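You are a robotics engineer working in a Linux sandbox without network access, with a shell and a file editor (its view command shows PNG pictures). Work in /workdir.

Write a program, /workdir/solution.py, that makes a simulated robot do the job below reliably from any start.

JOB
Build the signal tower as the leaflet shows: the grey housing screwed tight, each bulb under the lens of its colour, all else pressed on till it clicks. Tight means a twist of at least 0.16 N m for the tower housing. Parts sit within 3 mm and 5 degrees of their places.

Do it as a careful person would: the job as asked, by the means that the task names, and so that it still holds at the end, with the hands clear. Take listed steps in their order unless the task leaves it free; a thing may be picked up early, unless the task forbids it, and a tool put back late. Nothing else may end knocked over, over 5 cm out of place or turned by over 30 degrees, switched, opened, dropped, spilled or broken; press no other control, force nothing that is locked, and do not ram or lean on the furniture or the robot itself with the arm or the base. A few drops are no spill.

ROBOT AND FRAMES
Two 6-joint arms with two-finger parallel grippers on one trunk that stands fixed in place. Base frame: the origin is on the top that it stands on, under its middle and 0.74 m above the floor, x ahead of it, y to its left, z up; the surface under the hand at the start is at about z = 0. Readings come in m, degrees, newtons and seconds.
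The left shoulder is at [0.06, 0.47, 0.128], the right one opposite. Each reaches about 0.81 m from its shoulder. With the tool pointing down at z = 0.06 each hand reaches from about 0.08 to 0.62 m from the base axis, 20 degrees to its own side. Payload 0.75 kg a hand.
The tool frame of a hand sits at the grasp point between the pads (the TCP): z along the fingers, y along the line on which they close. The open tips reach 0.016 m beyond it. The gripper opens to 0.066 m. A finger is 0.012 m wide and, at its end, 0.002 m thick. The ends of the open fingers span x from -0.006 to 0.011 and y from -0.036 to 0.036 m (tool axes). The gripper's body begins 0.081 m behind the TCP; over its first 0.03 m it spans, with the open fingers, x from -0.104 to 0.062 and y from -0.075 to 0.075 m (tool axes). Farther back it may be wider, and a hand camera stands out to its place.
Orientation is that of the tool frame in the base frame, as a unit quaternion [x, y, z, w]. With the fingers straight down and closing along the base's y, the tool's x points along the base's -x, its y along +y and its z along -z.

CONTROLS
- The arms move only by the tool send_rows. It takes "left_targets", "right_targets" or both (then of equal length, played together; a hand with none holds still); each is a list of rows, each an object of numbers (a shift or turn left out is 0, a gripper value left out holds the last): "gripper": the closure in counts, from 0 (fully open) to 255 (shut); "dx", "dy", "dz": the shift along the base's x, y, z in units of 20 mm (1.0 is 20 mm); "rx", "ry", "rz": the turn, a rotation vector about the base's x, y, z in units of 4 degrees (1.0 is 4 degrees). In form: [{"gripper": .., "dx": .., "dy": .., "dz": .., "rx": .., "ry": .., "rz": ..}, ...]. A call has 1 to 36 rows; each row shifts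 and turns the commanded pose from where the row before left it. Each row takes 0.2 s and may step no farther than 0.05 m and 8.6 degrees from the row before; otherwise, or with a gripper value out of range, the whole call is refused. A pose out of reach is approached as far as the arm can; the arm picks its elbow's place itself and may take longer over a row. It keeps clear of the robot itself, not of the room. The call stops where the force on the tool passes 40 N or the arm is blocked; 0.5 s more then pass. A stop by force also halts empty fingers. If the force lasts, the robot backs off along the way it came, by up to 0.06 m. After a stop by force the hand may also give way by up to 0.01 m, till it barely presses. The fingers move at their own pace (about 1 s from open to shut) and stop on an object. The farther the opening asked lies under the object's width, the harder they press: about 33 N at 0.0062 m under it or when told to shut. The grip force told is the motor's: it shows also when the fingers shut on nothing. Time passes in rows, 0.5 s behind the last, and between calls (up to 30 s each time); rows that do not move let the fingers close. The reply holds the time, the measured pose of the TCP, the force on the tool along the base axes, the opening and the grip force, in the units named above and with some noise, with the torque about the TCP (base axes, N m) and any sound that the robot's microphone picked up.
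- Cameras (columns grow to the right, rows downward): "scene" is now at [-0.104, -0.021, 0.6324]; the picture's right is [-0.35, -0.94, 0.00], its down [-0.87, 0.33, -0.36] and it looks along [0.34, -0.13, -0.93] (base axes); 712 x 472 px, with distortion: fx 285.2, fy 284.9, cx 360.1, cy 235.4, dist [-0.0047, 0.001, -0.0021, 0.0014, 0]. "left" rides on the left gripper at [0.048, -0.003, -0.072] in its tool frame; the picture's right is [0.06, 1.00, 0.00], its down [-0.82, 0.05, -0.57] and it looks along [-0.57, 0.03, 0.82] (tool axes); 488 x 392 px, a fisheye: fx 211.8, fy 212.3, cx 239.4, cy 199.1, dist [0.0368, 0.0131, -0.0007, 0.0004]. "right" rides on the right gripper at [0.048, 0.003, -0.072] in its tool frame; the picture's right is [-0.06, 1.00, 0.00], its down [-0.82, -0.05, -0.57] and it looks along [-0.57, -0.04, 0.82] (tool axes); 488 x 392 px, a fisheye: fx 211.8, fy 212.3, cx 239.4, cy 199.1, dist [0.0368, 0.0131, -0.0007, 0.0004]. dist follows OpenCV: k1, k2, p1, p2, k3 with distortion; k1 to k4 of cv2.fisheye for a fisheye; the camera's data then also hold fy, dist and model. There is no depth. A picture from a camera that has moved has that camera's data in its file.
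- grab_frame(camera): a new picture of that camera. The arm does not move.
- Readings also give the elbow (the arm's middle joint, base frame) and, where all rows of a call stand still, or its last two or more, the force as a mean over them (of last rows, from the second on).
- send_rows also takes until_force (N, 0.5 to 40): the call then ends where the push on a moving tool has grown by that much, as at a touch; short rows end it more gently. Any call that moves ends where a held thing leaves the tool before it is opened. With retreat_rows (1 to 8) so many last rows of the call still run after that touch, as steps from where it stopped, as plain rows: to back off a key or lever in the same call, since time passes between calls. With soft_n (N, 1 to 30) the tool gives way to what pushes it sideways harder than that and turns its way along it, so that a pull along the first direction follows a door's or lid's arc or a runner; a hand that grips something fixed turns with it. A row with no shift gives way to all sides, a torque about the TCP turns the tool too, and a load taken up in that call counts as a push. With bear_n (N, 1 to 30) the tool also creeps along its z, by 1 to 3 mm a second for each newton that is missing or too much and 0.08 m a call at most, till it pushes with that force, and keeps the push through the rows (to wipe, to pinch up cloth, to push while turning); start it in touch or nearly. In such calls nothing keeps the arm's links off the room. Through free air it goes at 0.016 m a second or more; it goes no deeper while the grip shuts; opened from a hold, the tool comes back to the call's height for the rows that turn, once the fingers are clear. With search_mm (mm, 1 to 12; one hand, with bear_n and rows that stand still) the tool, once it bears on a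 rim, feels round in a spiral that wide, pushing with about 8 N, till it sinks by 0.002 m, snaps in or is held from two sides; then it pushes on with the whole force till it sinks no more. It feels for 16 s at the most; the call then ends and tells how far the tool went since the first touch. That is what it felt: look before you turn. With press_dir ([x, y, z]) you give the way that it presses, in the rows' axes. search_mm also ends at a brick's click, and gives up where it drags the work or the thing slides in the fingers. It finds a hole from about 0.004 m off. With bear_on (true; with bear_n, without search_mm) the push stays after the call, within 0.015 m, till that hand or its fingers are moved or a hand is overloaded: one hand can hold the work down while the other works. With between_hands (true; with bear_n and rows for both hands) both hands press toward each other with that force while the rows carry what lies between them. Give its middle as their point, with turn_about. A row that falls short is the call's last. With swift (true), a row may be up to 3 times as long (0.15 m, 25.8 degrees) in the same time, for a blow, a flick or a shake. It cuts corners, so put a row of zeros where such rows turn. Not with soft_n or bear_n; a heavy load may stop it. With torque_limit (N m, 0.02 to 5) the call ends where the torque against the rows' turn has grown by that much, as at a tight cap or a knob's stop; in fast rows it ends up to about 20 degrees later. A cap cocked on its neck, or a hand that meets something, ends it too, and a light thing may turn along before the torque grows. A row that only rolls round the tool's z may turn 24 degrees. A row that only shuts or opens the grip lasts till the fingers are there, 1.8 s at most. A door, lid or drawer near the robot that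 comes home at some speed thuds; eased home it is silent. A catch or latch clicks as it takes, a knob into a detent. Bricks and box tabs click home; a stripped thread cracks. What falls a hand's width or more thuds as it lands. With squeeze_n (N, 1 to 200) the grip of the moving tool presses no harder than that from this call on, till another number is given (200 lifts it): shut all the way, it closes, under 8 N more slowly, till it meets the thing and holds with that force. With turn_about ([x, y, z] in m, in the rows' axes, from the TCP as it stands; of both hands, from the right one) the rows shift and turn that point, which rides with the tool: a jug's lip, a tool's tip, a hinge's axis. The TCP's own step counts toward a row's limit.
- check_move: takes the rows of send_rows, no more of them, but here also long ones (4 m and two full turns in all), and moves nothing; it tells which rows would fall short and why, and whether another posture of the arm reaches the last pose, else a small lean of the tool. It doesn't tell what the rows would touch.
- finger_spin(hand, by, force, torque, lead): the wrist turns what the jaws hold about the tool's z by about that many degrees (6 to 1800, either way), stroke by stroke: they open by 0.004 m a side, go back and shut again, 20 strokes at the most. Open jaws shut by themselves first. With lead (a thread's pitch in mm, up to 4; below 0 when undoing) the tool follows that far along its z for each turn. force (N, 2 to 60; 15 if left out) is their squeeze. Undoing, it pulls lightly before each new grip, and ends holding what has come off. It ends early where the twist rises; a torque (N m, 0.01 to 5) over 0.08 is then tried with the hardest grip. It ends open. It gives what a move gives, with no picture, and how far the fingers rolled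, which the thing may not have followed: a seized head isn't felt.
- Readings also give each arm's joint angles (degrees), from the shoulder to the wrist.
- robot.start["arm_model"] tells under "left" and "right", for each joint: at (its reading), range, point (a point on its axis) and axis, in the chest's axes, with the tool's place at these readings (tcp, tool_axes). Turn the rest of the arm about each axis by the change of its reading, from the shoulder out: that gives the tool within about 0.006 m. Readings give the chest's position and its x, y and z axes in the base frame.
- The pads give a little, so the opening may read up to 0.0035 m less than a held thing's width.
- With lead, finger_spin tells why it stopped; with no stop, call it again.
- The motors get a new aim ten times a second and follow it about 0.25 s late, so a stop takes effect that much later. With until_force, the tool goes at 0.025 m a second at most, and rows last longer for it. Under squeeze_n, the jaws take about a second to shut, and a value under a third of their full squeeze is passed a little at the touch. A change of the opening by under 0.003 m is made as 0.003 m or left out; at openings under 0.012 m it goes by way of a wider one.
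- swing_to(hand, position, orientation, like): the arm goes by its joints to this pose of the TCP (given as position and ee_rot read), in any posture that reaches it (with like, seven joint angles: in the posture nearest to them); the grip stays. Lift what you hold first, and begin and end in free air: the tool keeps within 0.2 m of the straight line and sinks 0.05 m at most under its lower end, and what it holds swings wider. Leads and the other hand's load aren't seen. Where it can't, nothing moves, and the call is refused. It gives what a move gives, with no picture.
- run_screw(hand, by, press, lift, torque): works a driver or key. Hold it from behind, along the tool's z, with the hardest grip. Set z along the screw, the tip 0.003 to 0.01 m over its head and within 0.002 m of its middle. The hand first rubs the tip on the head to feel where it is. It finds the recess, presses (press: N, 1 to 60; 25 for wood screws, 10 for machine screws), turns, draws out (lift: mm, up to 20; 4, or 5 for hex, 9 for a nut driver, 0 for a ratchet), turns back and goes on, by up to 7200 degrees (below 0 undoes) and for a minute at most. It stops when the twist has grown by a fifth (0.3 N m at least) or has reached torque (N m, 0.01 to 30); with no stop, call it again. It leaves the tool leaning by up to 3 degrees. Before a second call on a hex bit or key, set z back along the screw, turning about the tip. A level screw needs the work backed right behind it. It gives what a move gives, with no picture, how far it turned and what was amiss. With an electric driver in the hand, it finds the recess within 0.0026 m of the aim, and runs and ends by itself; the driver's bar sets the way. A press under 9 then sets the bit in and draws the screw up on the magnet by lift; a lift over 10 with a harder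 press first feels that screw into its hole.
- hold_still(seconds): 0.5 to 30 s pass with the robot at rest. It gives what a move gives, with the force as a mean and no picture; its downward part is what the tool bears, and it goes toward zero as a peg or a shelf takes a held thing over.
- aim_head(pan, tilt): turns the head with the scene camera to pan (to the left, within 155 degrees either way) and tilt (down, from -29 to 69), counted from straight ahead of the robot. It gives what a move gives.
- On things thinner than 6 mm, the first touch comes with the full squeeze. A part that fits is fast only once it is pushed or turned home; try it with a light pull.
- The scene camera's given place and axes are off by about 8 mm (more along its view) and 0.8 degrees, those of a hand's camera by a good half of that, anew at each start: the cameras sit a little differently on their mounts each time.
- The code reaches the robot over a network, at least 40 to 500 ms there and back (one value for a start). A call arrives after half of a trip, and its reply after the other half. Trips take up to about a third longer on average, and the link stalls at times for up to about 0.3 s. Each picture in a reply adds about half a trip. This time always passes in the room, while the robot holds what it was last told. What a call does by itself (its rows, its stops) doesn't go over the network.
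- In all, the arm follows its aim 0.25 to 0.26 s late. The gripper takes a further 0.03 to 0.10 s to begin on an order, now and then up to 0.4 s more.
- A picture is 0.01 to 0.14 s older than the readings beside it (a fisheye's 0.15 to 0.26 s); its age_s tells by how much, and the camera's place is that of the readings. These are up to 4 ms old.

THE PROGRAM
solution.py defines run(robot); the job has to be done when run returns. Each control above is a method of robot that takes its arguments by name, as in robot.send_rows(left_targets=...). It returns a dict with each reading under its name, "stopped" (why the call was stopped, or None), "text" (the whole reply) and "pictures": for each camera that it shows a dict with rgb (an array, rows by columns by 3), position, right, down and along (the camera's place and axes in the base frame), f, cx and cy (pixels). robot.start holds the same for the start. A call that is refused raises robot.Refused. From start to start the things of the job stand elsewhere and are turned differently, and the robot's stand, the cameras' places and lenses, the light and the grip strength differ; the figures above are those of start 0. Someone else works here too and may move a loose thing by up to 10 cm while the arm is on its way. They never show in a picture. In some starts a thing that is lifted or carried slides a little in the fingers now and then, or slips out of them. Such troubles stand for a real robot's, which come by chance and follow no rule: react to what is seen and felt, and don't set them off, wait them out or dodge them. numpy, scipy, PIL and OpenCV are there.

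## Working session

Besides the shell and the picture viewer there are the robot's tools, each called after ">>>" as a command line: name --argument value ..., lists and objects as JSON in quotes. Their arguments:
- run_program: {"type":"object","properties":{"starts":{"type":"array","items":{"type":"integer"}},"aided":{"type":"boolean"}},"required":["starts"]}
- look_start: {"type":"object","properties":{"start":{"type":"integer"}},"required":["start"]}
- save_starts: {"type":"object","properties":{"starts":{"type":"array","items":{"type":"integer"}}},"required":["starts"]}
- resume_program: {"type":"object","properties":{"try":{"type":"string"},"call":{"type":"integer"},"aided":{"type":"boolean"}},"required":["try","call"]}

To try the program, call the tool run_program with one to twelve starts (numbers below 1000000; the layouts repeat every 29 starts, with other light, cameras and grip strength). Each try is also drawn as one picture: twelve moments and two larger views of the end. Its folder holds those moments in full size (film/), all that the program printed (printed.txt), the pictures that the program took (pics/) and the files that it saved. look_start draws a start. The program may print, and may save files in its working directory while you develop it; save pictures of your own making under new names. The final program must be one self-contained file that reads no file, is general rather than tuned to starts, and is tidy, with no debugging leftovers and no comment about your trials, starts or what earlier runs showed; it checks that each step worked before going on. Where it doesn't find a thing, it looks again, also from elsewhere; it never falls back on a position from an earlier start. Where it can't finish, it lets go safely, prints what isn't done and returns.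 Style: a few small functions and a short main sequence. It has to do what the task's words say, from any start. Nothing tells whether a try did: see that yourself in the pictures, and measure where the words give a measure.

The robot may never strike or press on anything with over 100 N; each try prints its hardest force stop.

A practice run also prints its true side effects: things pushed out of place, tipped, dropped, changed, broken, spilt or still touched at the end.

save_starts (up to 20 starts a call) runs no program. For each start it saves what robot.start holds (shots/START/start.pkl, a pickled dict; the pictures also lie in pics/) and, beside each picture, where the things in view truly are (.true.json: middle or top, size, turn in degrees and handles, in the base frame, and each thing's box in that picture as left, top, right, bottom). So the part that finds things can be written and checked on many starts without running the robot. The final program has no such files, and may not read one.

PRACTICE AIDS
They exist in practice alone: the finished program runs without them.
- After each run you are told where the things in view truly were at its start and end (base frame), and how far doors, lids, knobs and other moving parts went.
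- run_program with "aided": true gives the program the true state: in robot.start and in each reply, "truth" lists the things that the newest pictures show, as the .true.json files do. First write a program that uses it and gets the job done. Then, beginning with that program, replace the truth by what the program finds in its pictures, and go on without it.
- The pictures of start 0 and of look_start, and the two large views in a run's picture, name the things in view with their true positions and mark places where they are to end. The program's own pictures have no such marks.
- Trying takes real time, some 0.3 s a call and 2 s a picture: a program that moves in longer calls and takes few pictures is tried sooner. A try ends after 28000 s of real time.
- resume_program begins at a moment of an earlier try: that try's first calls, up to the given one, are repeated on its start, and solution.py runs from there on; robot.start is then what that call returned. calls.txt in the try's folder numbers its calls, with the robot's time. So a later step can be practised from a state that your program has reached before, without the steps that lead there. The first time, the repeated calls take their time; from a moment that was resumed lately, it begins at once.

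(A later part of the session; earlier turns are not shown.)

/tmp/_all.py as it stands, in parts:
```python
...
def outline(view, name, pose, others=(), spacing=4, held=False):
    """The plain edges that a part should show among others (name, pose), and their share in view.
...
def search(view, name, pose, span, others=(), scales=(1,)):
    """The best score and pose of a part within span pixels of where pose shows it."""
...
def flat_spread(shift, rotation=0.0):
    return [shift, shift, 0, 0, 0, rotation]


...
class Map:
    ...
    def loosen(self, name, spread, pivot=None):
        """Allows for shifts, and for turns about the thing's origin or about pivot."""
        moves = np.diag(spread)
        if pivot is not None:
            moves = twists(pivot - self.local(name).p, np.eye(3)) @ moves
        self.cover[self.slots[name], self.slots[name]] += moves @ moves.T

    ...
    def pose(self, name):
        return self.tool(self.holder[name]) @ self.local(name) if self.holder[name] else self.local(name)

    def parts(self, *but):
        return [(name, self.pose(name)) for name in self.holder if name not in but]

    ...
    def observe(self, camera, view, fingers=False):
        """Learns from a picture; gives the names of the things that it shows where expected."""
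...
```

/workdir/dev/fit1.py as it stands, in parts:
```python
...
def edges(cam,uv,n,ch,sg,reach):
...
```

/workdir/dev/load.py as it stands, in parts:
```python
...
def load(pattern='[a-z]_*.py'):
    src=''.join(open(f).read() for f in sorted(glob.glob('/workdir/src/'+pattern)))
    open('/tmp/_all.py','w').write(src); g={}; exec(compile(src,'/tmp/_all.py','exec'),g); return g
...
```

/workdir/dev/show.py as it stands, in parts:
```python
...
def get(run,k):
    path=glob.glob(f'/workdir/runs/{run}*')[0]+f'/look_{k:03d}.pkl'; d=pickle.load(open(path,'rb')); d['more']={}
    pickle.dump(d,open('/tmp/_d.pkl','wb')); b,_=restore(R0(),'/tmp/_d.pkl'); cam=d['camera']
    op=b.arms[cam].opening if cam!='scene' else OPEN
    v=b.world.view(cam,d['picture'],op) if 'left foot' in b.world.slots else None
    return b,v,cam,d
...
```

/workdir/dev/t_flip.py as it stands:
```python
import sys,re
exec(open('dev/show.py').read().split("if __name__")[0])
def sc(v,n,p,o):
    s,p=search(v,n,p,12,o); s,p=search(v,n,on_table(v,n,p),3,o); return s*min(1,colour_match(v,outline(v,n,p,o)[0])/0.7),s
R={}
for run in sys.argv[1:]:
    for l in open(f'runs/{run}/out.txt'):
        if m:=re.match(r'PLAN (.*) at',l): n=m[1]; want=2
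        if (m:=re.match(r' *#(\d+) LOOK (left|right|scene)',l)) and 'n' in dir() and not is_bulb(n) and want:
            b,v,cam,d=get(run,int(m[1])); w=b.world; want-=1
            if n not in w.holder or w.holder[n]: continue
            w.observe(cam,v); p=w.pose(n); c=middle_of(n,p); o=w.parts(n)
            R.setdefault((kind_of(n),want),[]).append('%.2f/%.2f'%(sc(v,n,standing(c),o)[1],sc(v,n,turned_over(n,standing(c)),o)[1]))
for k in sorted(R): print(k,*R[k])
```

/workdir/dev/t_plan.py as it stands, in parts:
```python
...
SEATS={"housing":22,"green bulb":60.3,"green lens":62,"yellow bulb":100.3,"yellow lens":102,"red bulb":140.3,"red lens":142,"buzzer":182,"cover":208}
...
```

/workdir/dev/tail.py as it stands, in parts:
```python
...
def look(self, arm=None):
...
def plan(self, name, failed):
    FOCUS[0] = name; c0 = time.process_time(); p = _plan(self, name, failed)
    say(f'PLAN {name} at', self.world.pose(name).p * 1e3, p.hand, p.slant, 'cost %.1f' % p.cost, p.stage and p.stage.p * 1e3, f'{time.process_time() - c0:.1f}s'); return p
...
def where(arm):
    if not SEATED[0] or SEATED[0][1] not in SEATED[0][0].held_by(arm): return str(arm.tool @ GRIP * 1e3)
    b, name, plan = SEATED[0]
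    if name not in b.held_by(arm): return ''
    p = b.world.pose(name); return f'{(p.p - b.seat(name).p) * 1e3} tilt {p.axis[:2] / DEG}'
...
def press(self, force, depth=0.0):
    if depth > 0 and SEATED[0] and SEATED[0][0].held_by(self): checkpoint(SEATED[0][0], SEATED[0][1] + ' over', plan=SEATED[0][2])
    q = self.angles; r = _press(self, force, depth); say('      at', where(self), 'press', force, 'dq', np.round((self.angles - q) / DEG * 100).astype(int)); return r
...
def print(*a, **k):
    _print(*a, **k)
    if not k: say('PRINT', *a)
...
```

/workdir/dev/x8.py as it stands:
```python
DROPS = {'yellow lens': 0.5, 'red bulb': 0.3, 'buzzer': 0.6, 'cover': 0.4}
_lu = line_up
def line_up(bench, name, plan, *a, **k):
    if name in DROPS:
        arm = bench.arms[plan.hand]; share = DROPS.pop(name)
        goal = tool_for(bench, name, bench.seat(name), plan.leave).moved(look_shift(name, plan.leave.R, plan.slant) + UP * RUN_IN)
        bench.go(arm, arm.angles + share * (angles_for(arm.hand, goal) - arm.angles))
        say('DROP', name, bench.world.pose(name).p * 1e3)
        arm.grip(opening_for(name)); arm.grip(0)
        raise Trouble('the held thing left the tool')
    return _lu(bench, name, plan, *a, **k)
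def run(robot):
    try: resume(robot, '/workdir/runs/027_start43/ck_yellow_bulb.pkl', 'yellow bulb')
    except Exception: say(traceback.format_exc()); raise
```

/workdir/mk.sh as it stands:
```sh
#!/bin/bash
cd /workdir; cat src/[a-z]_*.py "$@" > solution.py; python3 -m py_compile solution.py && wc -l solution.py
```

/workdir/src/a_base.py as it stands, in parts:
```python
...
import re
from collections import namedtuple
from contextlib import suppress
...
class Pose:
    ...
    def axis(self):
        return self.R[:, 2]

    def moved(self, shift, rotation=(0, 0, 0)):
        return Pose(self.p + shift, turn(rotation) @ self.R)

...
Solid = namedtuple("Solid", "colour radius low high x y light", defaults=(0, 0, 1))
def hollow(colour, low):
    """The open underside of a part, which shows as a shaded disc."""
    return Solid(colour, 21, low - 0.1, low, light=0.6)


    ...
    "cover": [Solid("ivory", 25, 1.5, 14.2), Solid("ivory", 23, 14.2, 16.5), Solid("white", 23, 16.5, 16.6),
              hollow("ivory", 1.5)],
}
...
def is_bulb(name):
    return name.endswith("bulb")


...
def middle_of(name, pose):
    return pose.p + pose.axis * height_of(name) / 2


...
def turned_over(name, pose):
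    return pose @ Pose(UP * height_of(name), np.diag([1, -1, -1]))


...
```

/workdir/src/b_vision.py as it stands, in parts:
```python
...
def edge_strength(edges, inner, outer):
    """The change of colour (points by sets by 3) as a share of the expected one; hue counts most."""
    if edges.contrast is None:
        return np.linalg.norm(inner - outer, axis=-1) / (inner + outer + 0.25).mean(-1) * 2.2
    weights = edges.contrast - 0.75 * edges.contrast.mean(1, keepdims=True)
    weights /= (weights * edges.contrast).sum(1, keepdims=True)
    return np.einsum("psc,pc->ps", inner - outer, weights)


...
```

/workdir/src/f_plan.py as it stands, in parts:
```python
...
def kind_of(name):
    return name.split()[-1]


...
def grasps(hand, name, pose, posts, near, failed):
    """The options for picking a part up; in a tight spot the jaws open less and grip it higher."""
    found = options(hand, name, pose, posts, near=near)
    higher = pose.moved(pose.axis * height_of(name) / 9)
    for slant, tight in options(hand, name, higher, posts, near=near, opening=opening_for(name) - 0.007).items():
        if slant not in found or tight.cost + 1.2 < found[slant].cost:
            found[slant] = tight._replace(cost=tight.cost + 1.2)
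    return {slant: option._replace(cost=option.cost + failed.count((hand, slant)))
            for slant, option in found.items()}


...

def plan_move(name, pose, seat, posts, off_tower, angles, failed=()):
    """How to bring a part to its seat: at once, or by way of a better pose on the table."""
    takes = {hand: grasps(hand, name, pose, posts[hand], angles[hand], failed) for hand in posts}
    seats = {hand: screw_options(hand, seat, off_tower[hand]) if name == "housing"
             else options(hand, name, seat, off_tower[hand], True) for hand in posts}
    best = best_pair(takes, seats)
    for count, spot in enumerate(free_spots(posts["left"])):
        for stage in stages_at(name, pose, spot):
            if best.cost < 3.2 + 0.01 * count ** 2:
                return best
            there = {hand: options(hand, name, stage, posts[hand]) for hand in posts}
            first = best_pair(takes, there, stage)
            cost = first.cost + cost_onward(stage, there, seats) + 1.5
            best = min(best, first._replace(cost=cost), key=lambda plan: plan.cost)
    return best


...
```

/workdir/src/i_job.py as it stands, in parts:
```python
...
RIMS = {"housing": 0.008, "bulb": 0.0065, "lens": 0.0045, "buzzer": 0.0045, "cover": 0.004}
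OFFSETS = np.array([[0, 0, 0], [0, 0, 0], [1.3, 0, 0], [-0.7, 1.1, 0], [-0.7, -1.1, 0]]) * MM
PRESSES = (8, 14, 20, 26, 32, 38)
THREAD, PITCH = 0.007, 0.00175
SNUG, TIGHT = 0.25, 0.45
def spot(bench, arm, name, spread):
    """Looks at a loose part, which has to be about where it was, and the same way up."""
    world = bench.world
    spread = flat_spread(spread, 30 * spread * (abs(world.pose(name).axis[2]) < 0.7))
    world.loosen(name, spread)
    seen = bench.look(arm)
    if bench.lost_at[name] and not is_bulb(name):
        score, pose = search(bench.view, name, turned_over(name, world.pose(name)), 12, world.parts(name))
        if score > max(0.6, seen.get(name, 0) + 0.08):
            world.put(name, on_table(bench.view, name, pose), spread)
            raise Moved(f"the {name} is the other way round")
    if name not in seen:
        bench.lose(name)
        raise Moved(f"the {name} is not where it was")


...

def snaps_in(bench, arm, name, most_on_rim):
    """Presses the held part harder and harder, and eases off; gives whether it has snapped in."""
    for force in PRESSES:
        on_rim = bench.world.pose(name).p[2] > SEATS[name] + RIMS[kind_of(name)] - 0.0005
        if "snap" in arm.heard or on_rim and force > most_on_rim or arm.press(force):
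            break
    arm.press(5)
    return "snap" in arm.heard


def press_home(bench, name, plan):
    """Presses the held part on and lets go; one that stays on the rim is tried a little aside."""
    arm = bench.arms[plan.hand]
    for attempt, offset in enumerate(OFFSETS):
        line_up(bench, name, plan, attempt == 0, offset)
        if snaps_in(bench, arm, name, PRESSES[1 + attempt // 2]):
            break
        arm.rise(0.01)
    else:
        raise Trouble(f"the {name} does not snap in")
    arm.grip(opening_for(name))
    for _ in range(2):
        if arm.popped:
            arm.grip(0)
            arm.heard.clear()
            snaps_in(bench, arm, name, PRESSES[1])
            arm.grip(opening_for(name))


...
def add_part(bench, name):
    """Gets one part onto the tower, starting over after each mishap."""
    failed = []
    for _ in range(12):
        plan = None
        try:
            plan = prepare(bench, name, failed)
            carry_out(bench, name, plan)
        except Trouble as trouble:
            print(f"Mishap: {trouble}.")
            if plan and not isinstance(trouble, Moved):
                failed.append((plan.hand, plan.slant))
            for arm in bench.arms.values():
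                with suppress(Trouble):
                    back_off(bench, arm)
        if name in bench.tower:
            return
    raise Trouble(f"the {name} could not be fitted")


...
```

```bash
cd /workdir; grep -n -E "^  #(40[2-9]|41[0-9]|42[0-9]|43[0-2]) " runs/031_start43/out.txt | sed -E 's/stopped in row [0-9]+ \(\w+ hand\): //' | cut -c1-260; tail -30 runs/031_start43/calls.txt | head -3
```

```text
459:  #402 t643 r 2r press<snaps_in  F [1.2 1.5 0.9] Tz 0.13 w 48.1 the force on the tool passed its limit at 42 N (the readings are from after the
461:  #403 t644 r 2r press<snaps_in  F [-0.4  0.3  9.8] Tz 0.17 w 48.2 
463:  #404 t646 r 5r follow<move  F [ 1.4  2.2 -0.5] Tz 0.02 w 48.1 
465:  #405 LOOK right 0.5s yl:0.59[ 3.8 -0.4 -0.1]tilt 0.5/0.0 gl:0.88 buz:0.90[ 3.6 -0.2 -0.3]tilt 0.7/0.0 yb:0.87 rb:0.98 | held buz [ 3. -0. 12.] sl -57.3 y 0.2 slip 0.1
466:  #406 t648 r 3r nudge<line_up  F [2.6 5.5 0.5] Tz 0.21 w 48.1 
470:  #407 t649 r 4r press<line_up  F [-2.4 -2.7  4.8] Tz -0.06 w 48.2 
472:  #408 t650 r 2r press<snaps_in  F [ 2.9  1.4 15.3] Tz 0.18 w 48.2 
474:  #409 t651 r 2r press<snaps_in  F [ 1.9  6.1 20.9] Tz 0.16 w 48.1 
476:  #410 t652 r 2r press<snaps_in  F [ 4.3 11.2 26.4] Tz 0.06 w 48.1 
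478:  #411 t654 r 2r press<snaps_in  F [ 5.1 14.3 33.4] Tz -0.01 w 48.1 
480:  #412 t655 r 2r press<snaps_in  F [0.5 2.5 1.2] Tz 0.13 w 48.1 the force on the tool passed its limit at 40 N (the readings are from after the
482:  #413 t656 r 2r press<snaps_in  F [-2.4 -1.2  7. ] Tz 0.05 w 48.1 
484:  #414 t657 r 4r follow<move  F [ 0.7  3.  -0.1] Tz 0.09 w 48.1  heard: pop
486:  #415 t658 r 4r follow<move  F [-2.1 -2.3 -2.3] Tz -0.18 w 48.1 
488:  #416 LOOK right 0.6s yl:0.52[ 3.8 -0.4 -1.2]tilt 0.4/0.0 gl:0.70 buz:0.92[ 3.5  0.3 -0.3]tilt 1.2/1.0 yb:0.84 rb:0.91 | held buz [ 3. -0. 12.] sl -56.9 y 0.3 slip 0.1
489:  #417 t661 r 3r nudge<line_up  F [1.  0.6 0.1] Tz -0.09 w 48.1 
491:  #418 t662 r 3r nudge<line_up  F [-1.3 -2.9 -1.6] Tz -0.08 w 48.1 
493:  #419 t663 r 3r nudge<line_up  F [-0.9 -2.1 -1.3] Tz -0.05 w 48.1 
495:  #420 t664 r 3r nudge<line_up  F [-1.2 -1.3 -1.4] Tz -0.03 w 48.1 
497:  #421 t666 r 3r nudge<line_up  F [ 0.  -1.7 -0.9] Tz -0.02 w 48.1 
499:  #422 t667 r 3r nudge<line_up  F [-0.8 -0.9 -1. ] Tz 0.01 w 48.1 
501:  #423 t668 r 3r nudge<line_up  F [-0.5  0.1 -0.6] Tz 0.02 w 48.1 
504:  #424 t670 r 4r press<line_up  F [ -3.7 -11.4   7.7] Tz -0.13 w 48.1 
506:  #425 t671 r 2r press<snaps_in  F [-0.7 -2.2 13.4] Tz -0.18 w 48.1 
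508:  #426 t672 r 2r press<snaps_in  F [-0.4 -3.2 20.7] Tz -0.10 w 48.1 
510:  #427 t673 r 2r press<snaps_in  F [ 1.1  2.  25.5] Tz -0.18 w 48.1 
512:  #428 t674 r 2r press<snaps_in  F [ 2.   6.9 31.7] Tz -0.29 w 48.1  heard: snap
514:  #429 t675 r 2r press<snaps_in  F [-4.  -5.8  9.2] Tz -0.16 w 48.1 
516:  #430 t676 r 1r grip<carry_out  F [-0.2  0.6  3.1] Tz -0.07 w 66.0 
517:  #431 t678 r 7r follow<move  F [ 0.3 -1.  -0.2] Tz -0.01 w 66.0 
519:  #432 LOOK right 0.1s yl:0.69[ 3.8 -0.4 -0.1]tilt 0.4/0.0 buz:0.59[ 3.8 -0.  -0.4]tilt 0.1/0.0 yb:0.96 rb:0.98 fin:0.73
514 844.1 s send_rows
515 844.2 s grab_frame
516 846.2 s send_rows
```

```bash
cd /workdir; python3 dev/show.py 031_start43 "[275,281,434,436,440,463,465,476,480]" "cover,buzzer" 3 400
```

```text
275 {'buzzer': 0.96, 'cover': 0.83}
281 {'yellow lens': 0.61, 'green lens': 0.87, 'buzzer': 0.87, 'yellow bulb': 0.85, 'red bulb': 0.92}
434 {'red lens': 0.62, 'cover': 0.78}
436 {'cover': 0.66}
440 {'cover': 0.5}
463 {'red lens': 0.65, 'cover': 0.77, 'housing': 0.76, 'base': 0.9}
465 {'red lens': 0.78, 'base': 0.95}
476 {'cover': 0.92}
480 {}
```

View /workdir/v/a.png

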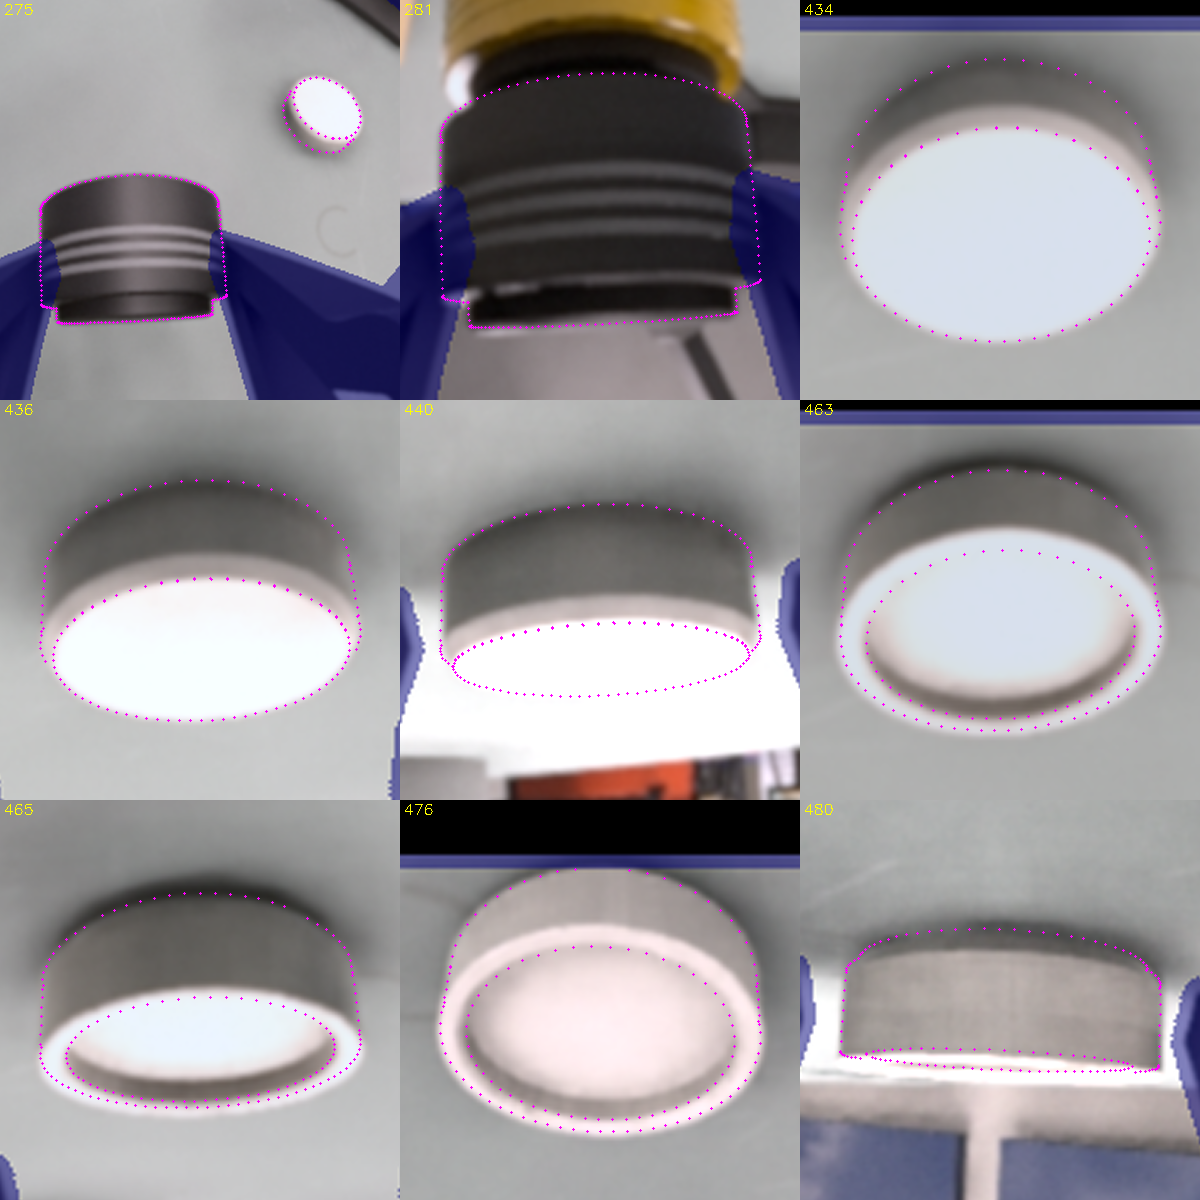

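```bash
cd /workdir; python3 - <<'E'
import pickle,glob,numpy as np
for f in sorted(glob.glob('runs/031_start43/look_*.pkl')):
    k=int(f[-7:-4])
    if 255<k<445:
        t=pickle.load(open(f,'rb'))['truth']
        print(k,*[f"{n}:{np.round(np.array(t[n]['centre'])*1e3,1)} {t[n].get('tilt')}" for n in ('yellow lens','tower buzzer') if n in t])
E
sed -n 480p runs/031_start43/out.txt
```

```text
257 yellow lens:[170. 100. 125.] 0 tower buzzer:[ 316. -176.   34.] 91
262 yellow lens:[170. 100. 125.] 0 tower buzzer:[ 319. -179.   25.] 90
264 yellow lens:[170. 100. 125.] 0 tower buzzer:[ 319. -179.   25.] 90
265 yellow lens:[170. 100. 125.] 0 tower buzzer:[ 319. -179.   25.] 90
267 yellow lens:[170. 100. 125.] 0 tower buzzer:[ 319. -179.   25.] 90
269 yellow lens:[170. 100. 125.] 0 tower buzzer:[ 319. -179.   25.] 90
272 yellow lens:[170. 100. 125.] 0 tower buzzer:[ 319. -179.   25.] 90
275 yellow lens:[170. 100. 125.] 0 tower buzzer:[ 319. -177.   97.] 90
278 yellow lens:[170. 100. 125.] 0 tower buzzer:[167. 109. 186.] 1
281 yellow lens:[170. 100. 125.] 0 tower buzzer:[170. 100. 168.] 1
293 yellow lens:[170. 100. 125.] 0 tower buzzer:[172. 100. 169.] 1
305 yellow lens:[170. 100. 125.] 0 tower buzzer:[173.  98. 169.] 1
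319 yellow lens:[170. 100. 125.] 0 tower buzzer:[171. 100. 168.] 0
334 yellow lens:[170. 100. 125.] 0 tower buzzer:[171.  98. 171.] 2
349 yellow lens:[170. 100. 125.] 0 tower buzzer:[ 318. -179.   97.] 90
351 yellow lens:[170. 100. 125.] 0 tower buzzer:[ 320. -179.   37.] 90
356 yellow lens:[170. 100. 125.] 0 tower buzzer:[ 307. -179.   25.] 90
357 yellow lens:[170. 100. 125.] 0 tower buzzer:[ 307. -179.   25.] 90
359 yellow lens:[170. 100. 125.] 0 tower buzzer:[ 307. -179.   25.] 90
361 yellow lens:[170. 100. 125.] 0 tower buzzer:[ 307. -179.   25.] 90
366 yellow lens:[170. 100. 125.] 0 tower buzzer:[ 307. -179.   25.] 90
369 yellow lens:[170. 100. 125.] 0 tower buzzer:[ 306. -179.   99.] 90
372 yellow lens:[170. 100. 125.] 0 tower buzzer:[168. 110. 187.] 0
375 yellow lens:[170. 100. 125.] 0 tower buzzer:[171.  99. 171.] 1
390 yellow lens:[170. 100. 125.] 0 tower buzzer:[170. 100. 169.] 1
405 yellow lens:[170. 100. 125.] 0 tower buzzer:[171. 101. 169.] 0
416 yellow lens:[170. 100. 126.] 0 tower buzzer:[170. 100. 169.] 1
432 yellow lens:[170. 100. 125.] 0 tower buzzer:[170. 100. 158.] 0
434 yellow lens:[170. 100. 125.] 0 tower buzzer:[170. 100. 158.] 0
436 yellow lens:[170. 100. 125.] 0 tower buzzer:[170. 100. 158.] 0
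440 yellow lens:[170. 100. 125.] 0 tower buzzer:[170. 100. 158.] 0
443 yellow lens:[170. 100. 125.] 0 tower buzzer:[170. 100. 158.] 0
  #412 t655 r 2r press<snaps_in  F [0.5 2.5 1.2] Tz 0.13 w 48.1 stopped in row 2 (right hand): the force on the tool passed its limit at 40 N (the readings are from after the
```

```bash
cd /workdir; grep -h "limit at" runs/*/out.txt | wc -l; grep -H "limit at" runs/*/out.txt | grep -E "heard" | sed -E 's/stopped in row.*from after the//' | cut -c1-200; echo; grep -h -A3 "limit at" runs/02[3-7]*/out.txt | grep heard | cut -c1-200
```

```text
34
runs/016_start4/out.txt:  #110 t197 l 4r press<press_home  F [-1.7  0.7 -6. ] Tz 0.13 w 14.8   heard: snap
runs/017_start4/out.txt:  #328 t540 r 4r press<run  F [-1.2 -1.   2.5] Tz -0.01 w 48.6  heard: pop
runs/024_start31/out.txt:  #346 t555 r 2r press<press_home  F [ 0.6 -0.7 -0.1] Tz -0.06 w 48.5  heard: snap

  #346 t555 r 2r press<press_home  F [ 0.6 -0.7 -0.1] Tz -0.06 w 48.5 stopped in row 2 (right hand): the force on the tool passed its limit at 40 N (the readings are from after the heard: snap
```

```bash
cd /workdir; grep -n -E "^  #(44[0-9]|45[0-9]) " runs/031_start43/out.txt | cut -c1-240; python3 dev/show.py 031_start43 "[448,450,453]" "" 3 420
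```

```text
533:  #440 LOOK right 0.0s cov:0.50[ 6.4 -1.  -0.7]tilt 0.0/0.0 fin:0.96
534:  #441 t694 r 1r grip<carry_out  F [-1.9 -0.9  0. ] Tz -0.10 w 49.0 
535:  #442 t696 r 8r follow<move  F [ 3.1  0.6 -1.2] Tz 0.01 w 49.0 
537:  #443 LOOK right 0.6s rl:0.76 cov:0.99[ 6.1 -1.1 -0.1]tilt 0.7/1.0 | held cov [ 2.4 -0.  11.3] sl -44.7 y 0.2 slip 0.5
538:  #444 t702 r 23r follow<go  F [ 0.5  0.3 -1.7] Tz -0.02 w 49.0 
540:  #445 LOOK right 0.5s cov:0.77[4.  0.4 1. ]tilt 90.4/90.0 | held cov [ 2.6 -0.  11.4] sl -45.1 y 0.2 slip 0.2
541:  #446 t705 r 8r follow<move  F [ 1.5  0.9 -1.1] Tz 0.00 w 49.0 
543:  #447 LOOK right 0.6s cov:0.74[ 4.4 -0.   0.6]tilt 90.7/90.0 | held cov [ 2.5 -0.1 11.5] sl -45.2 y 0.2 slip 0.1
544:  #448 t707 r 4r follow<move  F [-2.3 -4.3 -1.2] Tz 0.00 w 49.0 
546:  #449 t708 r 3r follow<move  F [-2.9 -2.3 -0.9] Tz -0.06 w 49.0 
548:  #450 t710 r 3r follow<move  F [-0.8  0.1 -1.1] Tz 0.00 w 49.0 
550:  #451 t710 r 1r grip<carry_out  F [-0.5 -0.4 -0.3] Tz -0.08 w 65.9 
551:  #452 t713 r 8r follow<move  F [-0.1 -0.2 -0.7] Tz 0.04 w 65.9 
553:  #453 LOOK right 0.1s fin:1.00
555:  #454 t715 r 7r follow<move  F [0.8 1.6 0. ] Tz -0.01 w 65.9 
558:  #455 t719 r 14r follow<go  F [ 1.3  0.5 -1.6] Tz -0.04 w 65.9 
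560:  #456 LOOK scene 0.2s yl:0.98 gl:0.88 rl:0.98 buz:1.00[ 3.8 -0.1 -0.3]tilt 0.1/0.0 hou:0.95 bas:0.99 yb:0.98 rb:1.00
561:  #457 LOOK scene 0.2s yl:0.97 gl:0.88 rl:0.98 buz:1.00[ 3.9 -0.1 -0.2]tilt 0.1/0.0 hou:0.95 bas:0.99 cov:0.94[ 4.7 -1.7 -0.7]tilt 0.0/180.0 yb:0.98 rb:1.00
563:  #458 t724 r 15r follow<go  F [-2.  -3.8 -1.7] Tz 0.04 w 65.9 
565:  #459 LOOK right 0.1s rl:0.83 fin:1.00Traceback (most recent call last):
  File "/workdir/dev/show.py", line 21, in <module>
    mont([pic(a[1],k,focus,int(a[5]) if len(a)>5 else 420) for k in eval(a[2])],int(a[4]) if len(a)>4 else 3)
          ~~~^^^^^^^^^^^^^^^^^^^^^^^^^^^^^^^^^^^^^^^^^^^^^
  File "/workdir/dev/show.py", line 14, in pic
    b,v,cam,d=get(run,k); w=b.world
              ~~~^^^^^^^
  File "/workdir/dev/show.py", line 8, in get
    path=glob.glob(f'/workdir/runs/{run}*')[0]+f'/look_{k:03d}.pkl'; d=pickle.load(open(path,'rb')); d['more']={}
                                                                                   ~~~~^^^^^^^^^^^
FileNotFoundError: [Errno 2] No such file or directory: '/workdir/runs/031_start43/look_448.pkl'
```

```bash
cd /workdir; python3 - <<'E'
import re
def sub(path,a,b):
    s=open(path).read(); assert s.count(a)==1,(path,a,s.count(a)); open(path,'w').write(s.replace(a,b))
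sub('src/f_plan.py',"option.cost + failed.count((hand, slant)))","option.cost + failed.get((hand, slant), 0))")
sub('src/f_plan.py',"angles, failed=()):","angles, failed):")
sub('src/i_job.py',"""    failed = []
""","""    failed = Counter()
""")
sub('src/i_job.py',"""            if plan and not isinstance(trouble, Moved):
                failed.append((plan.hand, plan.slant))
""","""            if plan:
                failed[plan.hand, plan.slant] += 0.3 if isinstance(trouble, Moved) else 1
""")
sub('src/a_base.py',"from collections import namedtuple","from collections import Counter, namedtuple")
sub('src/i_job.py',"""PRESSES = (8, 14, 20, 26, 32, 38)
""","""PRESSES, FIRM_PRESSES = (8, 14, 20, 26, 32, 38), (8, 14, 20, 26, 44)
""")
sub('src/i_job.py','''def snaps_in(bench, arm, name, most_on_rim):
    """Presses the held part harder and harder, and eases off; gives whether it has snapped in."""
    for force in PRESSES:
        on_rim = bench.world.pose(name).p[2] > SEATS[name] + RIMS[kind_of(name)] - 0.0005
        if "snap" in arm.heard or on_rim and force > most_on_rim or arm.press(force):
''','''def snaps_in(bench, arm, name, attempt):
    """Presses the held part harder and harder, and eases off; gives whether it has snapped in."""
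    for force in FIRM_PRESSES if attempt % 2 else PRESSES:
        on_rim = bench.world.pose(name).p[2] > SEATS[name] + RIMS[kind_of(name)] - 0.0005
        if "snap" in arm.heard or on_rim and force > PRESSES[1 + attempt // 2] or arm.press(force):
''')
sub('src/i_job.py',"snaps_in(bench, arm, name, PRESSES[1 + attempt // 2]):","snaps_in(bench, arm, name, attempt):")
sub('src/i_job.py',"snaps_in(bench, arm, name, PRESSES[1])","snaps_in(bench, arm, name, 0)")
E
grep -n "failed\|\[\])" dev/t_plan.py dev/t_rand.py dev/x9.py dev/x8.py dev/t_flip.py | cut -c1-160
cat > dev/t_cover.py <<'E'
import sys; sys.path.insert(0,'/workdir/dev')
from show import *
rows=[]
for d in sorted(glob.glob('/workdir/runs/0*')):
    run=d.split('/')[-1]
    if int(run[:3])<24: continue
    for f in sorted(glob.glob(d+'/look_*.pkl')):
        k=int(f[-7:-4]); raw=pickle.load(open(f,'rb'))
        if raw['camera']=='scene' or 'tower cover' not in raw['truth'] or raw['world']['holder'].get('cover',1): continue
        try: b,v,cam,dd=get(run,k)
        except Exception as e: continue
        w=b.world; p=w.pose('cover'); t=raw['truth']['tower cover']
        dist=np.linalg.norm(p.p-v.pose.p)
        if dist>0.2 or np.linalg.norm(middle_of('cover',p)-t['centre'])>0.015 or abs(np.degrees(np.arccos(np.clip(p.axis[2],-1,1)))-t.get('tilt',0))>20: continue
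        if outline(v,'cover',p,w.parts('cover'))[1]<0.5: continue
        s=w.observe(cam,v).get('cover',0)
        s2=search(v,'cover',turned_over('cover',w.pose('cover')),12,w.parts('cover'))[0]
        s3=search(v,'cover',w.pose('cover').moved([0.0,0.06,0]),12,w.parts('cover'))[0]
        rows.append(f"{run[:3]}/{run[9:]}#{k} d{dist*1e3:.0f} {'U' if p.axis[2]<0 else ''}{'T' if p.p[2]>0.1 else ''} {s:.2f} flip {s2:.2f} aside {s3:.2f} {np.round((middle_of('cover',w.pose('cover'))-middle_of('cover',p))*1e3,1)}")
for r in rows: print(r)
E
python3 dev/t_cover.py > /tmp/c0.txt; wc -l /tmp/c0.txt; cat /tmp/c0.txt | head -70
```

```text
dev/x9.py:3:    takes = {h: grasps(h, name, b.world.pose(name), posts[h], b.arms[h].angles, []) for h in posts}
dev/t_flip.py:13:            R.setdefault((kind_of(n),want),[]).append('%.2f/%.2f'%(sc(v,n,standing(c),o)[1],sc(v,n,turned_over(n,standing(c)),o)[1]))
0 /tmp/c0.txtTraceback (most recent call last):
  File "/workdir/dev/t_cover.py", line 8, in <module>
    k=int(f[-7:-4]); raw=pickle.load(open(f,'rb'))
                         ~~~~~~~~~~~^^^^^^^^^^^^^^
EOFError: Ran out of input
```

```bash
cd /workdir; sed -i 's/        k=int(f\[-7:-4\]); raw=pickle.load(open(f,.rb.))/        if os.path.getsize(f)<1000: continue\n        k=int(f[-7:-4]); raw=pickle.load(open(f,"rb"))/' dev/t_cover.py; python3 dev/t_cover.py > /tmp/c0.txt; wc -l /tmp/c0.txt; cat /tmp/c0.txt | head -70; grep -n "plan_move\|\.plan(" dev/*.py | cut -c1-170
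```

```text
45 /tmp/c0.txt
024/31#321 d173  1.00 flip 0.53 aside 0.07 [ 0.7 -1.3 -0. ]
024/31#323 d126  0.96 flip 0.54 aside 0.11 [ 0.1 -0.2  0. ]
024/31#328 d100  0.95 flip 0.52 aside 0.07 [-0.2  0.2 -0. ]
024/31#350 d158 T 0.94 flip 0.51 aside 0.27 [-0.9  0.4  1.4]
025/31#353 d154 T 0.85 flip 0.52 aside 0.02 [-0.1 -0.2  0.6]
025/31#364 d155 T 0.86 flip 0.51 aside 0.02 [ 0.   0.1 -0. ]
025/31#374 d155 T 0.93 flip 0.50 aside 0.01 [0.  0.  0.1]
027/37#114 d69  0.00 flip 0.58 aside 0.00 [ 0.1 -0.3 -0. ]
027/37#241 d109  0.83 flip 0.52 aside 0.00 [0.  0.1 0. ]
027/37#246 d87  0.00 flip 0.47 aside 0.00 [-0. -0.  0.]
027/37#356 d171  1.00 flip 0.58 aside 0.13 [ 1.4 -0.3 -0. ]
027/37#359 d126  0.99 flip 0.60 aside 0.12 [-0.3  0.1  0. ]
027/37#364 d102  0.82 flip 0.41 aside 0.26 [-0.8  0.5  0. ]
027/37#445 d174  1.00 flip 0.61 aside 0.19 [-4.2  3.5  0. ]
027/37#448 d178  0.90 flip 0.51 aside 0.11 [-0.7  1.1  0. ]
027/37#450 d132  0.91 flip 0.53 aside 0.09 [0.3 0.3 0. ]
027/37#455 d109  0.85 flip 0.50 aside 0.06 [0.4 0.1 0. ]
027/37#477 d173 T 0.82 flip 0.47 aside 0.13 [0.3 0.1 0.8]
027/37#479 d155 T 0.75 flip 0.49 aside 0.00 [ 0.2 -0.1 -0.8]
027/73#311 d159  0.90 flip 0.47 aside 0.07 [ 1.  -1.9  0. ]
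027/73#313 d120  0.84 flip 0.44 aside 0.11 [0.3 0.7 0. ]
027/73#315 d103  0.69 flip 0.29 aside 0.25 [0.  0.3 0. ]
027/73#327 d158  0.88 flip 0.45 aside 0.07 [ 1.4 -1.3  0. ]
027/73#329 d120  0.84 flip 0.43 aside 0.07 [ 1.7 -1.2  0. ]
027/73#332 d102  0.73 flip 0.37 aside 0.22 [ 0.8 -0.3  0. ]
027/73#349 d145 T 0.81 flip 0.42 aside 0.05 [ 0.2 -0.2 -0.3]
027/73#352 d155 T 0.75 flip 0.59 aside 0.10 [ 0.1  0.1 -0.1]
031/43#366 d198  0.64 flip 0.44 aside 0.09 [0. 0. 0.]
031/43#434 d147  0.78 flip 0.39 aside 0.05 [ 0.8 -1.  -0. ]
031/43#436 d115  0.66 flip 0.23 aside 0.09 [ 0.4 -0.4  0. ]
031/43#440 d102  0.50 flip 0.17 aside 0.26 [ 0.1 -0.1  0. ]
031/43#463 d127 U 0.77 flip 0.47 aside 0.04 [-2.3  0.9  0. ]
031/43#465 d105 U 0.00 flip 0.38 aside 0.11 [-0. -0.  0.]
031/43#476 d126 U 0.92 flip 0.60 aside 0.06 [-0.1 -0.3  0. ]
031/43#478 d102 U 0.75 flip 0.64 aside 0.05 [0.2 0.1 0. ]
031/43#480 d98 U 0.00 flip 0.66 aside 0.29 [0. 0. 0.]
031/43#496 d125 U 0.92 flip 0.60 aside 0.08 [-0.4  0.2  0. ]
031/43#498 d102 U 0.75 flip 0.61 aside 0.05 [ 0.3 -0.3  0. ]
031/43#503 d97 U 0.00 flip 0.70 aside 0.28 [0. 0. 0.]
031/43#513 d126 U 0.92 flip 0.59 aside 0.07 [-0.7  0.1  0. ]
031/43#515 d102 U 0.82 flip 0.62 aside 0.05 [0.4 0.1 0. ]
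031/43#520 d97 U 0.00 flip 0.64 aside 0.24 [0. 0. 0.]
031/43#530 d127 U 0.93 flip 0.56 aside 0.08 [-0.6  0.3  0. ]
031/43#533 d103 U 0.72 flip 0.58 aside 0.04 [ 1.  -0.4  0. ]
031/43#536 d97 U 0.00 flip 0.66 aside 0.28 [0. 0. 0.]
dev/t_plan.py:35:            pl=plan_move(n,P[n],seat,{h:posts for h in SHOULDERS},{h:off for h in SHOULDERS},{h:PARK for h in SHOULDERS})
dev/t_rand.py:15:        pl=plan_move(n,p,seat,{h:posts for h in SHOULDERS},{h:off for h in SHOULDERS},{h:PARK for h in SHOULDERS})
dev/x1.py:25:        p = b.plan(name)
dev/x1.py:28:            set_down(b, name, p); p = b.plan(name); fetch(b, name, p)
dev/x2.py:22:        p = b.plan(name)
```

```bash
cd /workdir; cp -r src /tmp/src_bak; python3 - <<'E'
def sub(path,a,b):
    s=open(path).read(); assert s.count(a)==1,(path,a,s.count(a)); open(path,'w').write(s.replace(a,b))
sub('src/b_vision.py','''as a share of the expected one; hue counts most."""''','''as a share of the expected one; hue counts most.

    A faint edge may show either way round, as the light falls."""''')
sub('src/b_vision.py','''    return np.einsum("psc,pc->ps", inner - outer, weights)
''','''    strength = np.einsum("psc,pc->ps", inner - outer, weights)
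    return np.where(np.linalg.norm(edges.contrast, axis=1, keepdims=True) < 0.25, abs(strength), strength)
''')
sub('src/a_base.py','''              hollow("ivory", 1.5)],''','''              Solid("white", 25, 1.4, 1.5), Solid("white", 21, 1.3, 1.4, light=0.9)],''')
E
sed -i 's/{h:PARK for h in SHOULDERS})/{h:PARK for h in SHOULDERS},{})/' dev/t_plan.py dev/t_rand.py; sed -i 's/angles, \[\])/angles, {})/' dev/x9.py
python3 dev/t_cover.py > /tmp/c1.txt; paste <(cut -d'[' -f1 /tmp/c0.txt) <(cut -d' ' -f3- /tmp/c1.txt) | column -t -s$'\t'
```

```text
bash: column: command not found
```

```bash
cd /workdir; paste <(cut -d'[' -f1 /tmp/c0.txt) <(cut -d' ' -f3- /tmp/c1.txt) | sed 's/flip/f/g; s/aside/a/g'
```

```text
024/31#321 d173  1.00 f 0.53 a 0.07 	 1.00 f 0.73 a 0.18 [ 0.7 -1.3 -0. ]
024/31#323 d126  0.96 f 0.54 a 0.11 	 0.96 f 0.60 a 0.15 [ 0.1 -0.2  0. ]
024/31#328 d100  0.95 f 0.52 a 0.07 	 0.95 f 0.52 a 0.12 [-0.2  0.2 -0. ]
024/31#350 d158 T 0.94 f 0.51 a 0.27 	T 0.94 f 0.66 a 0.33 [-0.9  0.4  1.4]
025/31#353 d154 T 0.85 f 0.52 a 0.02 	T 0.85 f 0.58 a 0.17 [-0.1 -0.2  0.6]
025/31#364 d155 T 0.86 f 0.51 a 0.02 	T 0.86 f 0.59 a 0.16 [ 0.   0.1 -0. ]
025/31#374 d155 T 0.93 f 0.50 a 0.01 	T 0.93 f 0.58 a 0.20 [0.  0.  0.1]
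027/37#114 d69  0.00 f 0.58 a 0.00 	 0.00 f 0.64 a 0.00 [ 0.1 -0.3 -0. ]
027/37#241 d109  0.83 f 0.52 a 0.00 	 0.83 f 0.72 a 0.00 [0.  0.1 0. ]
027/37#246 d87  0.00 f 0.47 a 0.00 	 0.00 f 0.64 a 0.00 [-0. -0.  0.]
027/37#356 d171  1.00 f 0.58 a 0.13 	 1.00 f 0.78 a 0.16 [ 1.4 -0.3 -0. ]
027/37#359 d126  0.99 f 0.60 a 0.12 	 0.99 f 0.77 a 0.20 [-0.3  0.1  0. ]
027/37#364 d102  0.82 f 0.41 a 0.26 	 0.85 f 0.65 a 0.38 [-0.8  0.5  0. ]
027/37#445 d174  1.00 f 0.61 a 0.19 	 1.00 f 0.81 a 0.23 [-4.2  3.5  0. ]
027/37#448 d178  0.90 f 0.51 a 0.11 	 0.90 f 0.73 a 0.22 [-0.7  1.1  0. ]
027/37#450 d132  0.91 f 0.53 a 0.09 	 0.91 f 0.64 a 0.17 [0.3 0.3 0. ]
027/37#455 d109  0.85 f 0.50 a 0.06 	 0.85 f 0.61 a 0.17 [0.4 0.1 0. ]
027/37#477 d173 T 0.82 f 0.47 a 0.13 	T 0.82 f 0.61 a 0.24 [0.3 0.1 0.8]
027/37#479 d155 T 0.75 f 0.49 a 0.00 	T 0.89 f 0.64 a 0.00 [ 0.2 -0.1 -0.8]
027/73#311 d159  0.90 f 0.47 a 0.07 	 0.90 f 0.82 a 0.20 [ 1.  -1.9  0. ]
027/73#313 d120  0.84 f 0.44 a 0.11 	 0.87 f 0.77 a 0.23 [0.3 0.7 0. ]
027/73#315 d103  0.69 f 0.29 a 0.25 	 0.85 f 0.76 a 0.40 [0.  0.3 0. ]
027/73#327 d158  0.88 f 0.45 a 0.07 	 0.89 f 0.80 a 0.20 [ 1.4 -1.3  0. ]
027/73#329 d120  0.84 f 0.43 a 0.07 	 0.88 f 0.77 a 0.23 [ 1.7 -1.2  0. ]
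027/73#332 d102  0.73 f 0.37 a 0.22 	 0.82 f 0.76 a 0.36 [ 0.9 -0.3  0. ]
027/73#349 d145 T 0.81 f 0.42 a 0.05 	T 0.85 f 0.71 a 0.18 [ 0.2 -0.2 -0.3]
027/73#352 d155 T 0.75 f 0.59 a 0.10 	T 0.75 f 0.65 a 0.16 [ 0.1  0.1 -0.1]
031/43#366 d198  0.64 f 0.44 a 0.09 	 0.80 f 0.89 a 0.11 [0. 0. 0.]
031/43#434 d147  0.78 f 0.39 a 0.05 	 0.90 f 0.74 a 0.11 [ 0.8 -1.  -0. ]
031/43#436 d115  0.66 f 0.23 a 0.09 	 0.88 f 0.76 a 0.16 [ 0.3 -0.4  0. ]
031/43#440 d102  0.50 f 0.17 a 0.26 	 0.96 f 0.70 a 0.44 [ 0.1 -0.1  0. ]
031/43#463 d127 U 0.77 f 0.47 a 0.04 	U 0.83 f 0.69 a 0.15 [-2.2  0.9  0. ]
031/43#465 d105 U 0.00 f 0.38 a 0.11 	U 0.71 f 0.59 a 0.21 [-1.   0.3  0. ]
031/43#476 d126 U 0.92 f 0.60 a 0.06 	U 1.00 f 0.59 a 0.00 [-0.2 -0.1  0. ]
031/43#478 d102 U 0.75 f 0.64 a 0.05 	U 0.87 f 0.64 a 0.12 [ 0.4 -0.   0. ]
031/43#480 d98 U 0.00 f 0.66 a 0.29 	U 0.63 f 0.81 a 0.34 [-0.7  0.9  0. ]
031/43#496 d125 U 0.92 f 0.60 a 0.08 	U 0.99 f 0.59 a 0.00 [-0.4  0.2  0. ]
031/43#498 d102 U 0.75 f 0.61 a 0.05 	U 0.88 f 0.62 a 0.11 [ 0.6 -0.4  0. ]
031/43#503 d97 U 0.00 f 0.70 a 0.28 	U 0.79 f 0.87 a 0.34 [-0.7  0.9 -0. ]
031/43#513 d126 U 0.92 f 0.59 a 0.07 	U 1.00 f 0.59 a 0.00 [-0.7  0.2  0. ]
031/43#515 d102 U 0.82 f 0.62 a 0.05 	U 0.92 f 0.62 a 0.12 [ 0.5 -0.1  0. ]
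031/43#520 d97 U 0.00 f 0.64 a 0.24 	U 0.72 f 0.79 a 0.46 [-0.6  0.9  0. ]
031/43#530 d127 U 0.93 f 0.56 a 0.08 	U 0.99 f 0.59 a 0.00 [-0.6  0.3  0. ]
031/43#533 d103 U 0.72 f 0.58 a 0.04 	U 0.86 f 0.60 a 0.13 [ 1.3 -0.7  0. ]
031/43#536 d97 U 0.00 f 0.66 a 0.28 	U 0.66 f 0.80 a 0.34 [-0.6  0.7  0. ]
```

```bash
cd /workdir; python3 - <<'E'
def sub(path,a,b):
    s=open(path).read(); assert s.count(a)==1,(path,a,s.count(a)); open(path,'w').write(s.replace(a,b))
sub('src/i_job.py','''    spread = flat_spread(spread, 30 * spread * (abs(world.pose(name).axis[2]) < 0.7))
    world.loosen(name, spread)
    seen = bench.look(arm)
    if bench.lost_at[name] and not is_bulb(name):
''','''    from_above = spread > 0.002
    spread = flat_spread(spread, 30 * spread * (abs(world.pose(name).axis[2]) < 0.7))
    world.loosen(name, spread)
    seen = bench.look(arm)
    if from_above and bench.lost_at[name] and not is_bulb(name):
''')
E
cat dev/t_survey.py; ls shots | wc -l; ./mk.sh dev/tail.py; time python3 dev/t_survey.py 2>&1 | tail -40 | cut -c1-220
```

```text
import sys; sys.path.insert(0,'dev'); from load import *; from mont import mont
import numpy as np,time
g=load(); globals().update(g)
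ORDER=["green lens","yellow lens","red lens","housing","buzzer","cover","base","green bulb","yellow bulb","red bulb"]
def tname(n): return 'tower '+n if n in('housing','buzzer','cover') else n
for s in eval(sys.argv[1]):
    st=pickle.load(open(f'shots/{s}/start.pkl','rb')); m=Map(st); t0=time.time(); v=m.view('scene',st['pictures']['scene'])
    T={t['name']:t for t in json.load(open(f'shots/{s}/pics/000_scene.true.json'))['things']}
    L=find_leaflet(v); B=find_block(v)[0]; out=[]
    tl=T.get('signal tower leaflet')
    if L and tl:
        d=np.array(tl['centre'][:2])-L.middle; out.append('L %d %d %d w%d'%(1000*d@L.back,1000*d@L.along,np.degrees(bearing(L.back))-90-tl['yaw'],L.half_width*1000))
    if B and 'bulb block' in T: out.append('B %d'%(1000*apart(np.mean(B,0),T['bulb block']['centre'])))
    found=[]
    for n in ORDER:
        sc,p=hunt(v,n,found,L)
        if sc>0.5: found.append((n,p))
        if n=='base': out.append('base %.2f %s %d'%(sc,np.round(p.p[:2],2),np.degrees(bearing(p.R[:,0]))))
        elif tname(n) in T:
            e=1000*apart(middle_of(n,p),T[tname(n)]['centre']) if p else 999
            out.append('%s%.2f/%d'%('' if e<34 and sc>0.75 else '!'+n+' ',sc,e))
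        else: out.append('(%.2f)'%sc)
    print(s,'|'.join(out),'%.1fs'%(time.time()-t0))
32
1974 solution.py
Traceback (most recent call last):
  File "/workdir/dev/t_survey.py", line 6, in <module>
    for s in eval(sys.argv[1]):
                  ~~~~~~~~^^^
IndexError: list index out of range
real	0m0.575s
user	0m0.697s
sys	0m0.071s
```

```bash
cd /workdir; python3 dev/t_survey.py "range(29)" 2>&1 | sed -E 's/^([0-9]+) L[^|]*\|/\1 /; s/ \[[^]]*\] -?[0-9]+//' | cut -c1-170
```

```text
0 B 15|1.00/9|1.00/13|0.89/9|0.99/10|1.00/18|1.00/16|base 1.00|0.98/20|1.00/21|1.00/16 3.3s
1 B 12|0.95/11|0.91/6|0.98/11|1.00/13|0.97/15|0.99/6|base 1.00|0.90/14|1.00/14|0.97/10 3.0s
2 B 11|0.92/16|0.98/10|0.99/11|0.99/13|1.00/18|1.00/12|base 1.00|0.91/16|0.99/14|1.00/16 3.9s
3 B 7|0.89/16|0.98/14|0.98/14|1.00/10|1.00/9|1.00/16|base 0.98|0.96/12|1.00/12|0.99/8 2.9s
4 B 16|0.85/27|0.98/22|0.97/20|0.99/30|1.00/17|1.00/27|base 1.00|0.99/17|1.00/15|1.00/18 3.9s
5 B 15|0.95/11|0.97/16|0.97/17|0.97/15|1.00/12|1.00/11|base 1.00|0.98/15|1.00/17|1.00/15 2.8s
6 B 3|0.95/6|0.98/4|0.99/6|0.94/3|1.00/4|1.00/4|base 1.00|0.96/2|0.99/5|0.99/6 3.2s
7 B 19|0.97/19|0.96/12|0.95/26|0.93/16|0.99/25|1.00/26|base 1.00|0.94/25|!yellow bulb 0.58/271|1.00/19 3.1s
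8 B 13|0.94/10|0.99/14|0.98/7|0.95/5|0.98/12|1.00/7|base 0.86|0.93/8|0.98/10|0.99/8 2.9s
9 B 11|0.95/10|0.98/10|1.00/8|1.00/11|1.00/8|1.00/12|base 1.00|0.97/12|1.00/8|1.00/8 3.8s
10 B 4|0.99/9|0.97/6|0.93/7|0.97/10|1.00/9|1.00/9|base 1.00|0.98/8|1.00/4|0.98/9 2.9s
11 B 13|0.87/14|0.99/12|0.97/11|0.95/13|0.99/17|1.00/12|base 1.00|0.99/15|0.99/25|1.00/23 3.0s
12 B 21|0.89/25|0.97/18|0.80/21|0.95/25|0.79/21|0.99/28|base 1.00|0.93/22|1.00/22|0.93/19 3.0s
13 B 7|0.96/3|0.99/10|0.99/8|0.88/10|1.00/9|1.00/7|base 1.00|0.98/9|1.00/12|0.98/13 4.5s
14 B 10|0.95/16|0.99/11|0.97/12|0.95/17|1.00/11|1.00/11|base 1.00|1.00/12|0.97/15|0.99/14 2.9s
15 B 10|0.97/9|0.98/13|0.98/9|0.99/12|0.99/15|1.00/6|base 1.00|0.97/4|1.00/5|0.99/4 2.6s
16 B 12|0.90/16|0.96/16|0.99/21|0.97/17|1.00/10|1.00/16|base 1.00|0.97/14|1.00/14|1.00/15 3.3s
17 B 12|0.89/10|1.00/12|0.94/18|0.95/7|0.98/13|1.00/7|base 1.00|0.94/12|1.00/18|0.99/14 2.9s
18 B 24|0.93/14|0.96/24|0.97/22|0.95/29|1.00/22|1.00/26|base 1.00|0.97/31|1.00/21|0.98/33 3.4s
19 B 9|0.99/2|0.98/2|0.98/1|0.87/1|1.00/5|1.00/3|base 1.00|0.95/4|0.97/2|0.97/4 2.7s
20 B 6|0.94/22|0.99/6|1.00/21|0.92/6|0.98/13|1.00/8|base 1.00|0.92/11|0.98/5|0.98/12 4.4s
21 B 19|0.98/14|0.99/18|!red lens 0.00/999|0.98/15|1.00/18|1.00/15|base 1.00|0.96/20|1.00/23|1.00/24 3.5s
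22 B 21|0.90/13|0.96/15|0.93/12|0.88/14|1.00/13|1.00/11|base 1.00|0.97/15|0.99/12|1.00/15 3.6s
23 B 11|0.91/4|1.00/7|!red lens 0.50/6|0.99/8|1.00/9|1.00/2|base 1.00|0.98/6|0.95/9|0.99/8 3.2s
24 B 19|0.96/19|0.96/19|0.95/22|0.93/22|1.00/26|1.00/24|base 1.00|0.97/19|1.00/23|0.94/27 3.4s
25 B 25|0.91/20|0.97/26|0.96/19|0.92/20|0.99/26|1.00/19|base 1.00|0.95/22|1.00/21|1.00/20 3.4s
26 B 12|!green lens 0.67/6|1.00/5|1.00/4|0.97/4|1.00/5|1.00/2|base 1.00|0.99/7|1.00/6|1.00/10 3.5s
27 B 16|0.93/18|0.96/18|0.96/19|0.92/13|0.99/20|1.00/20|base 1.00|0.96/22|0.99/15|1.00/22 3.4s
28 B 10|0.90/19|0.91/13|!red lens 0.08/11|0.90/16|0.99/14|0.98/17|base 0.97|0.96/9|1.00/12|1.00/13 3.2s
```

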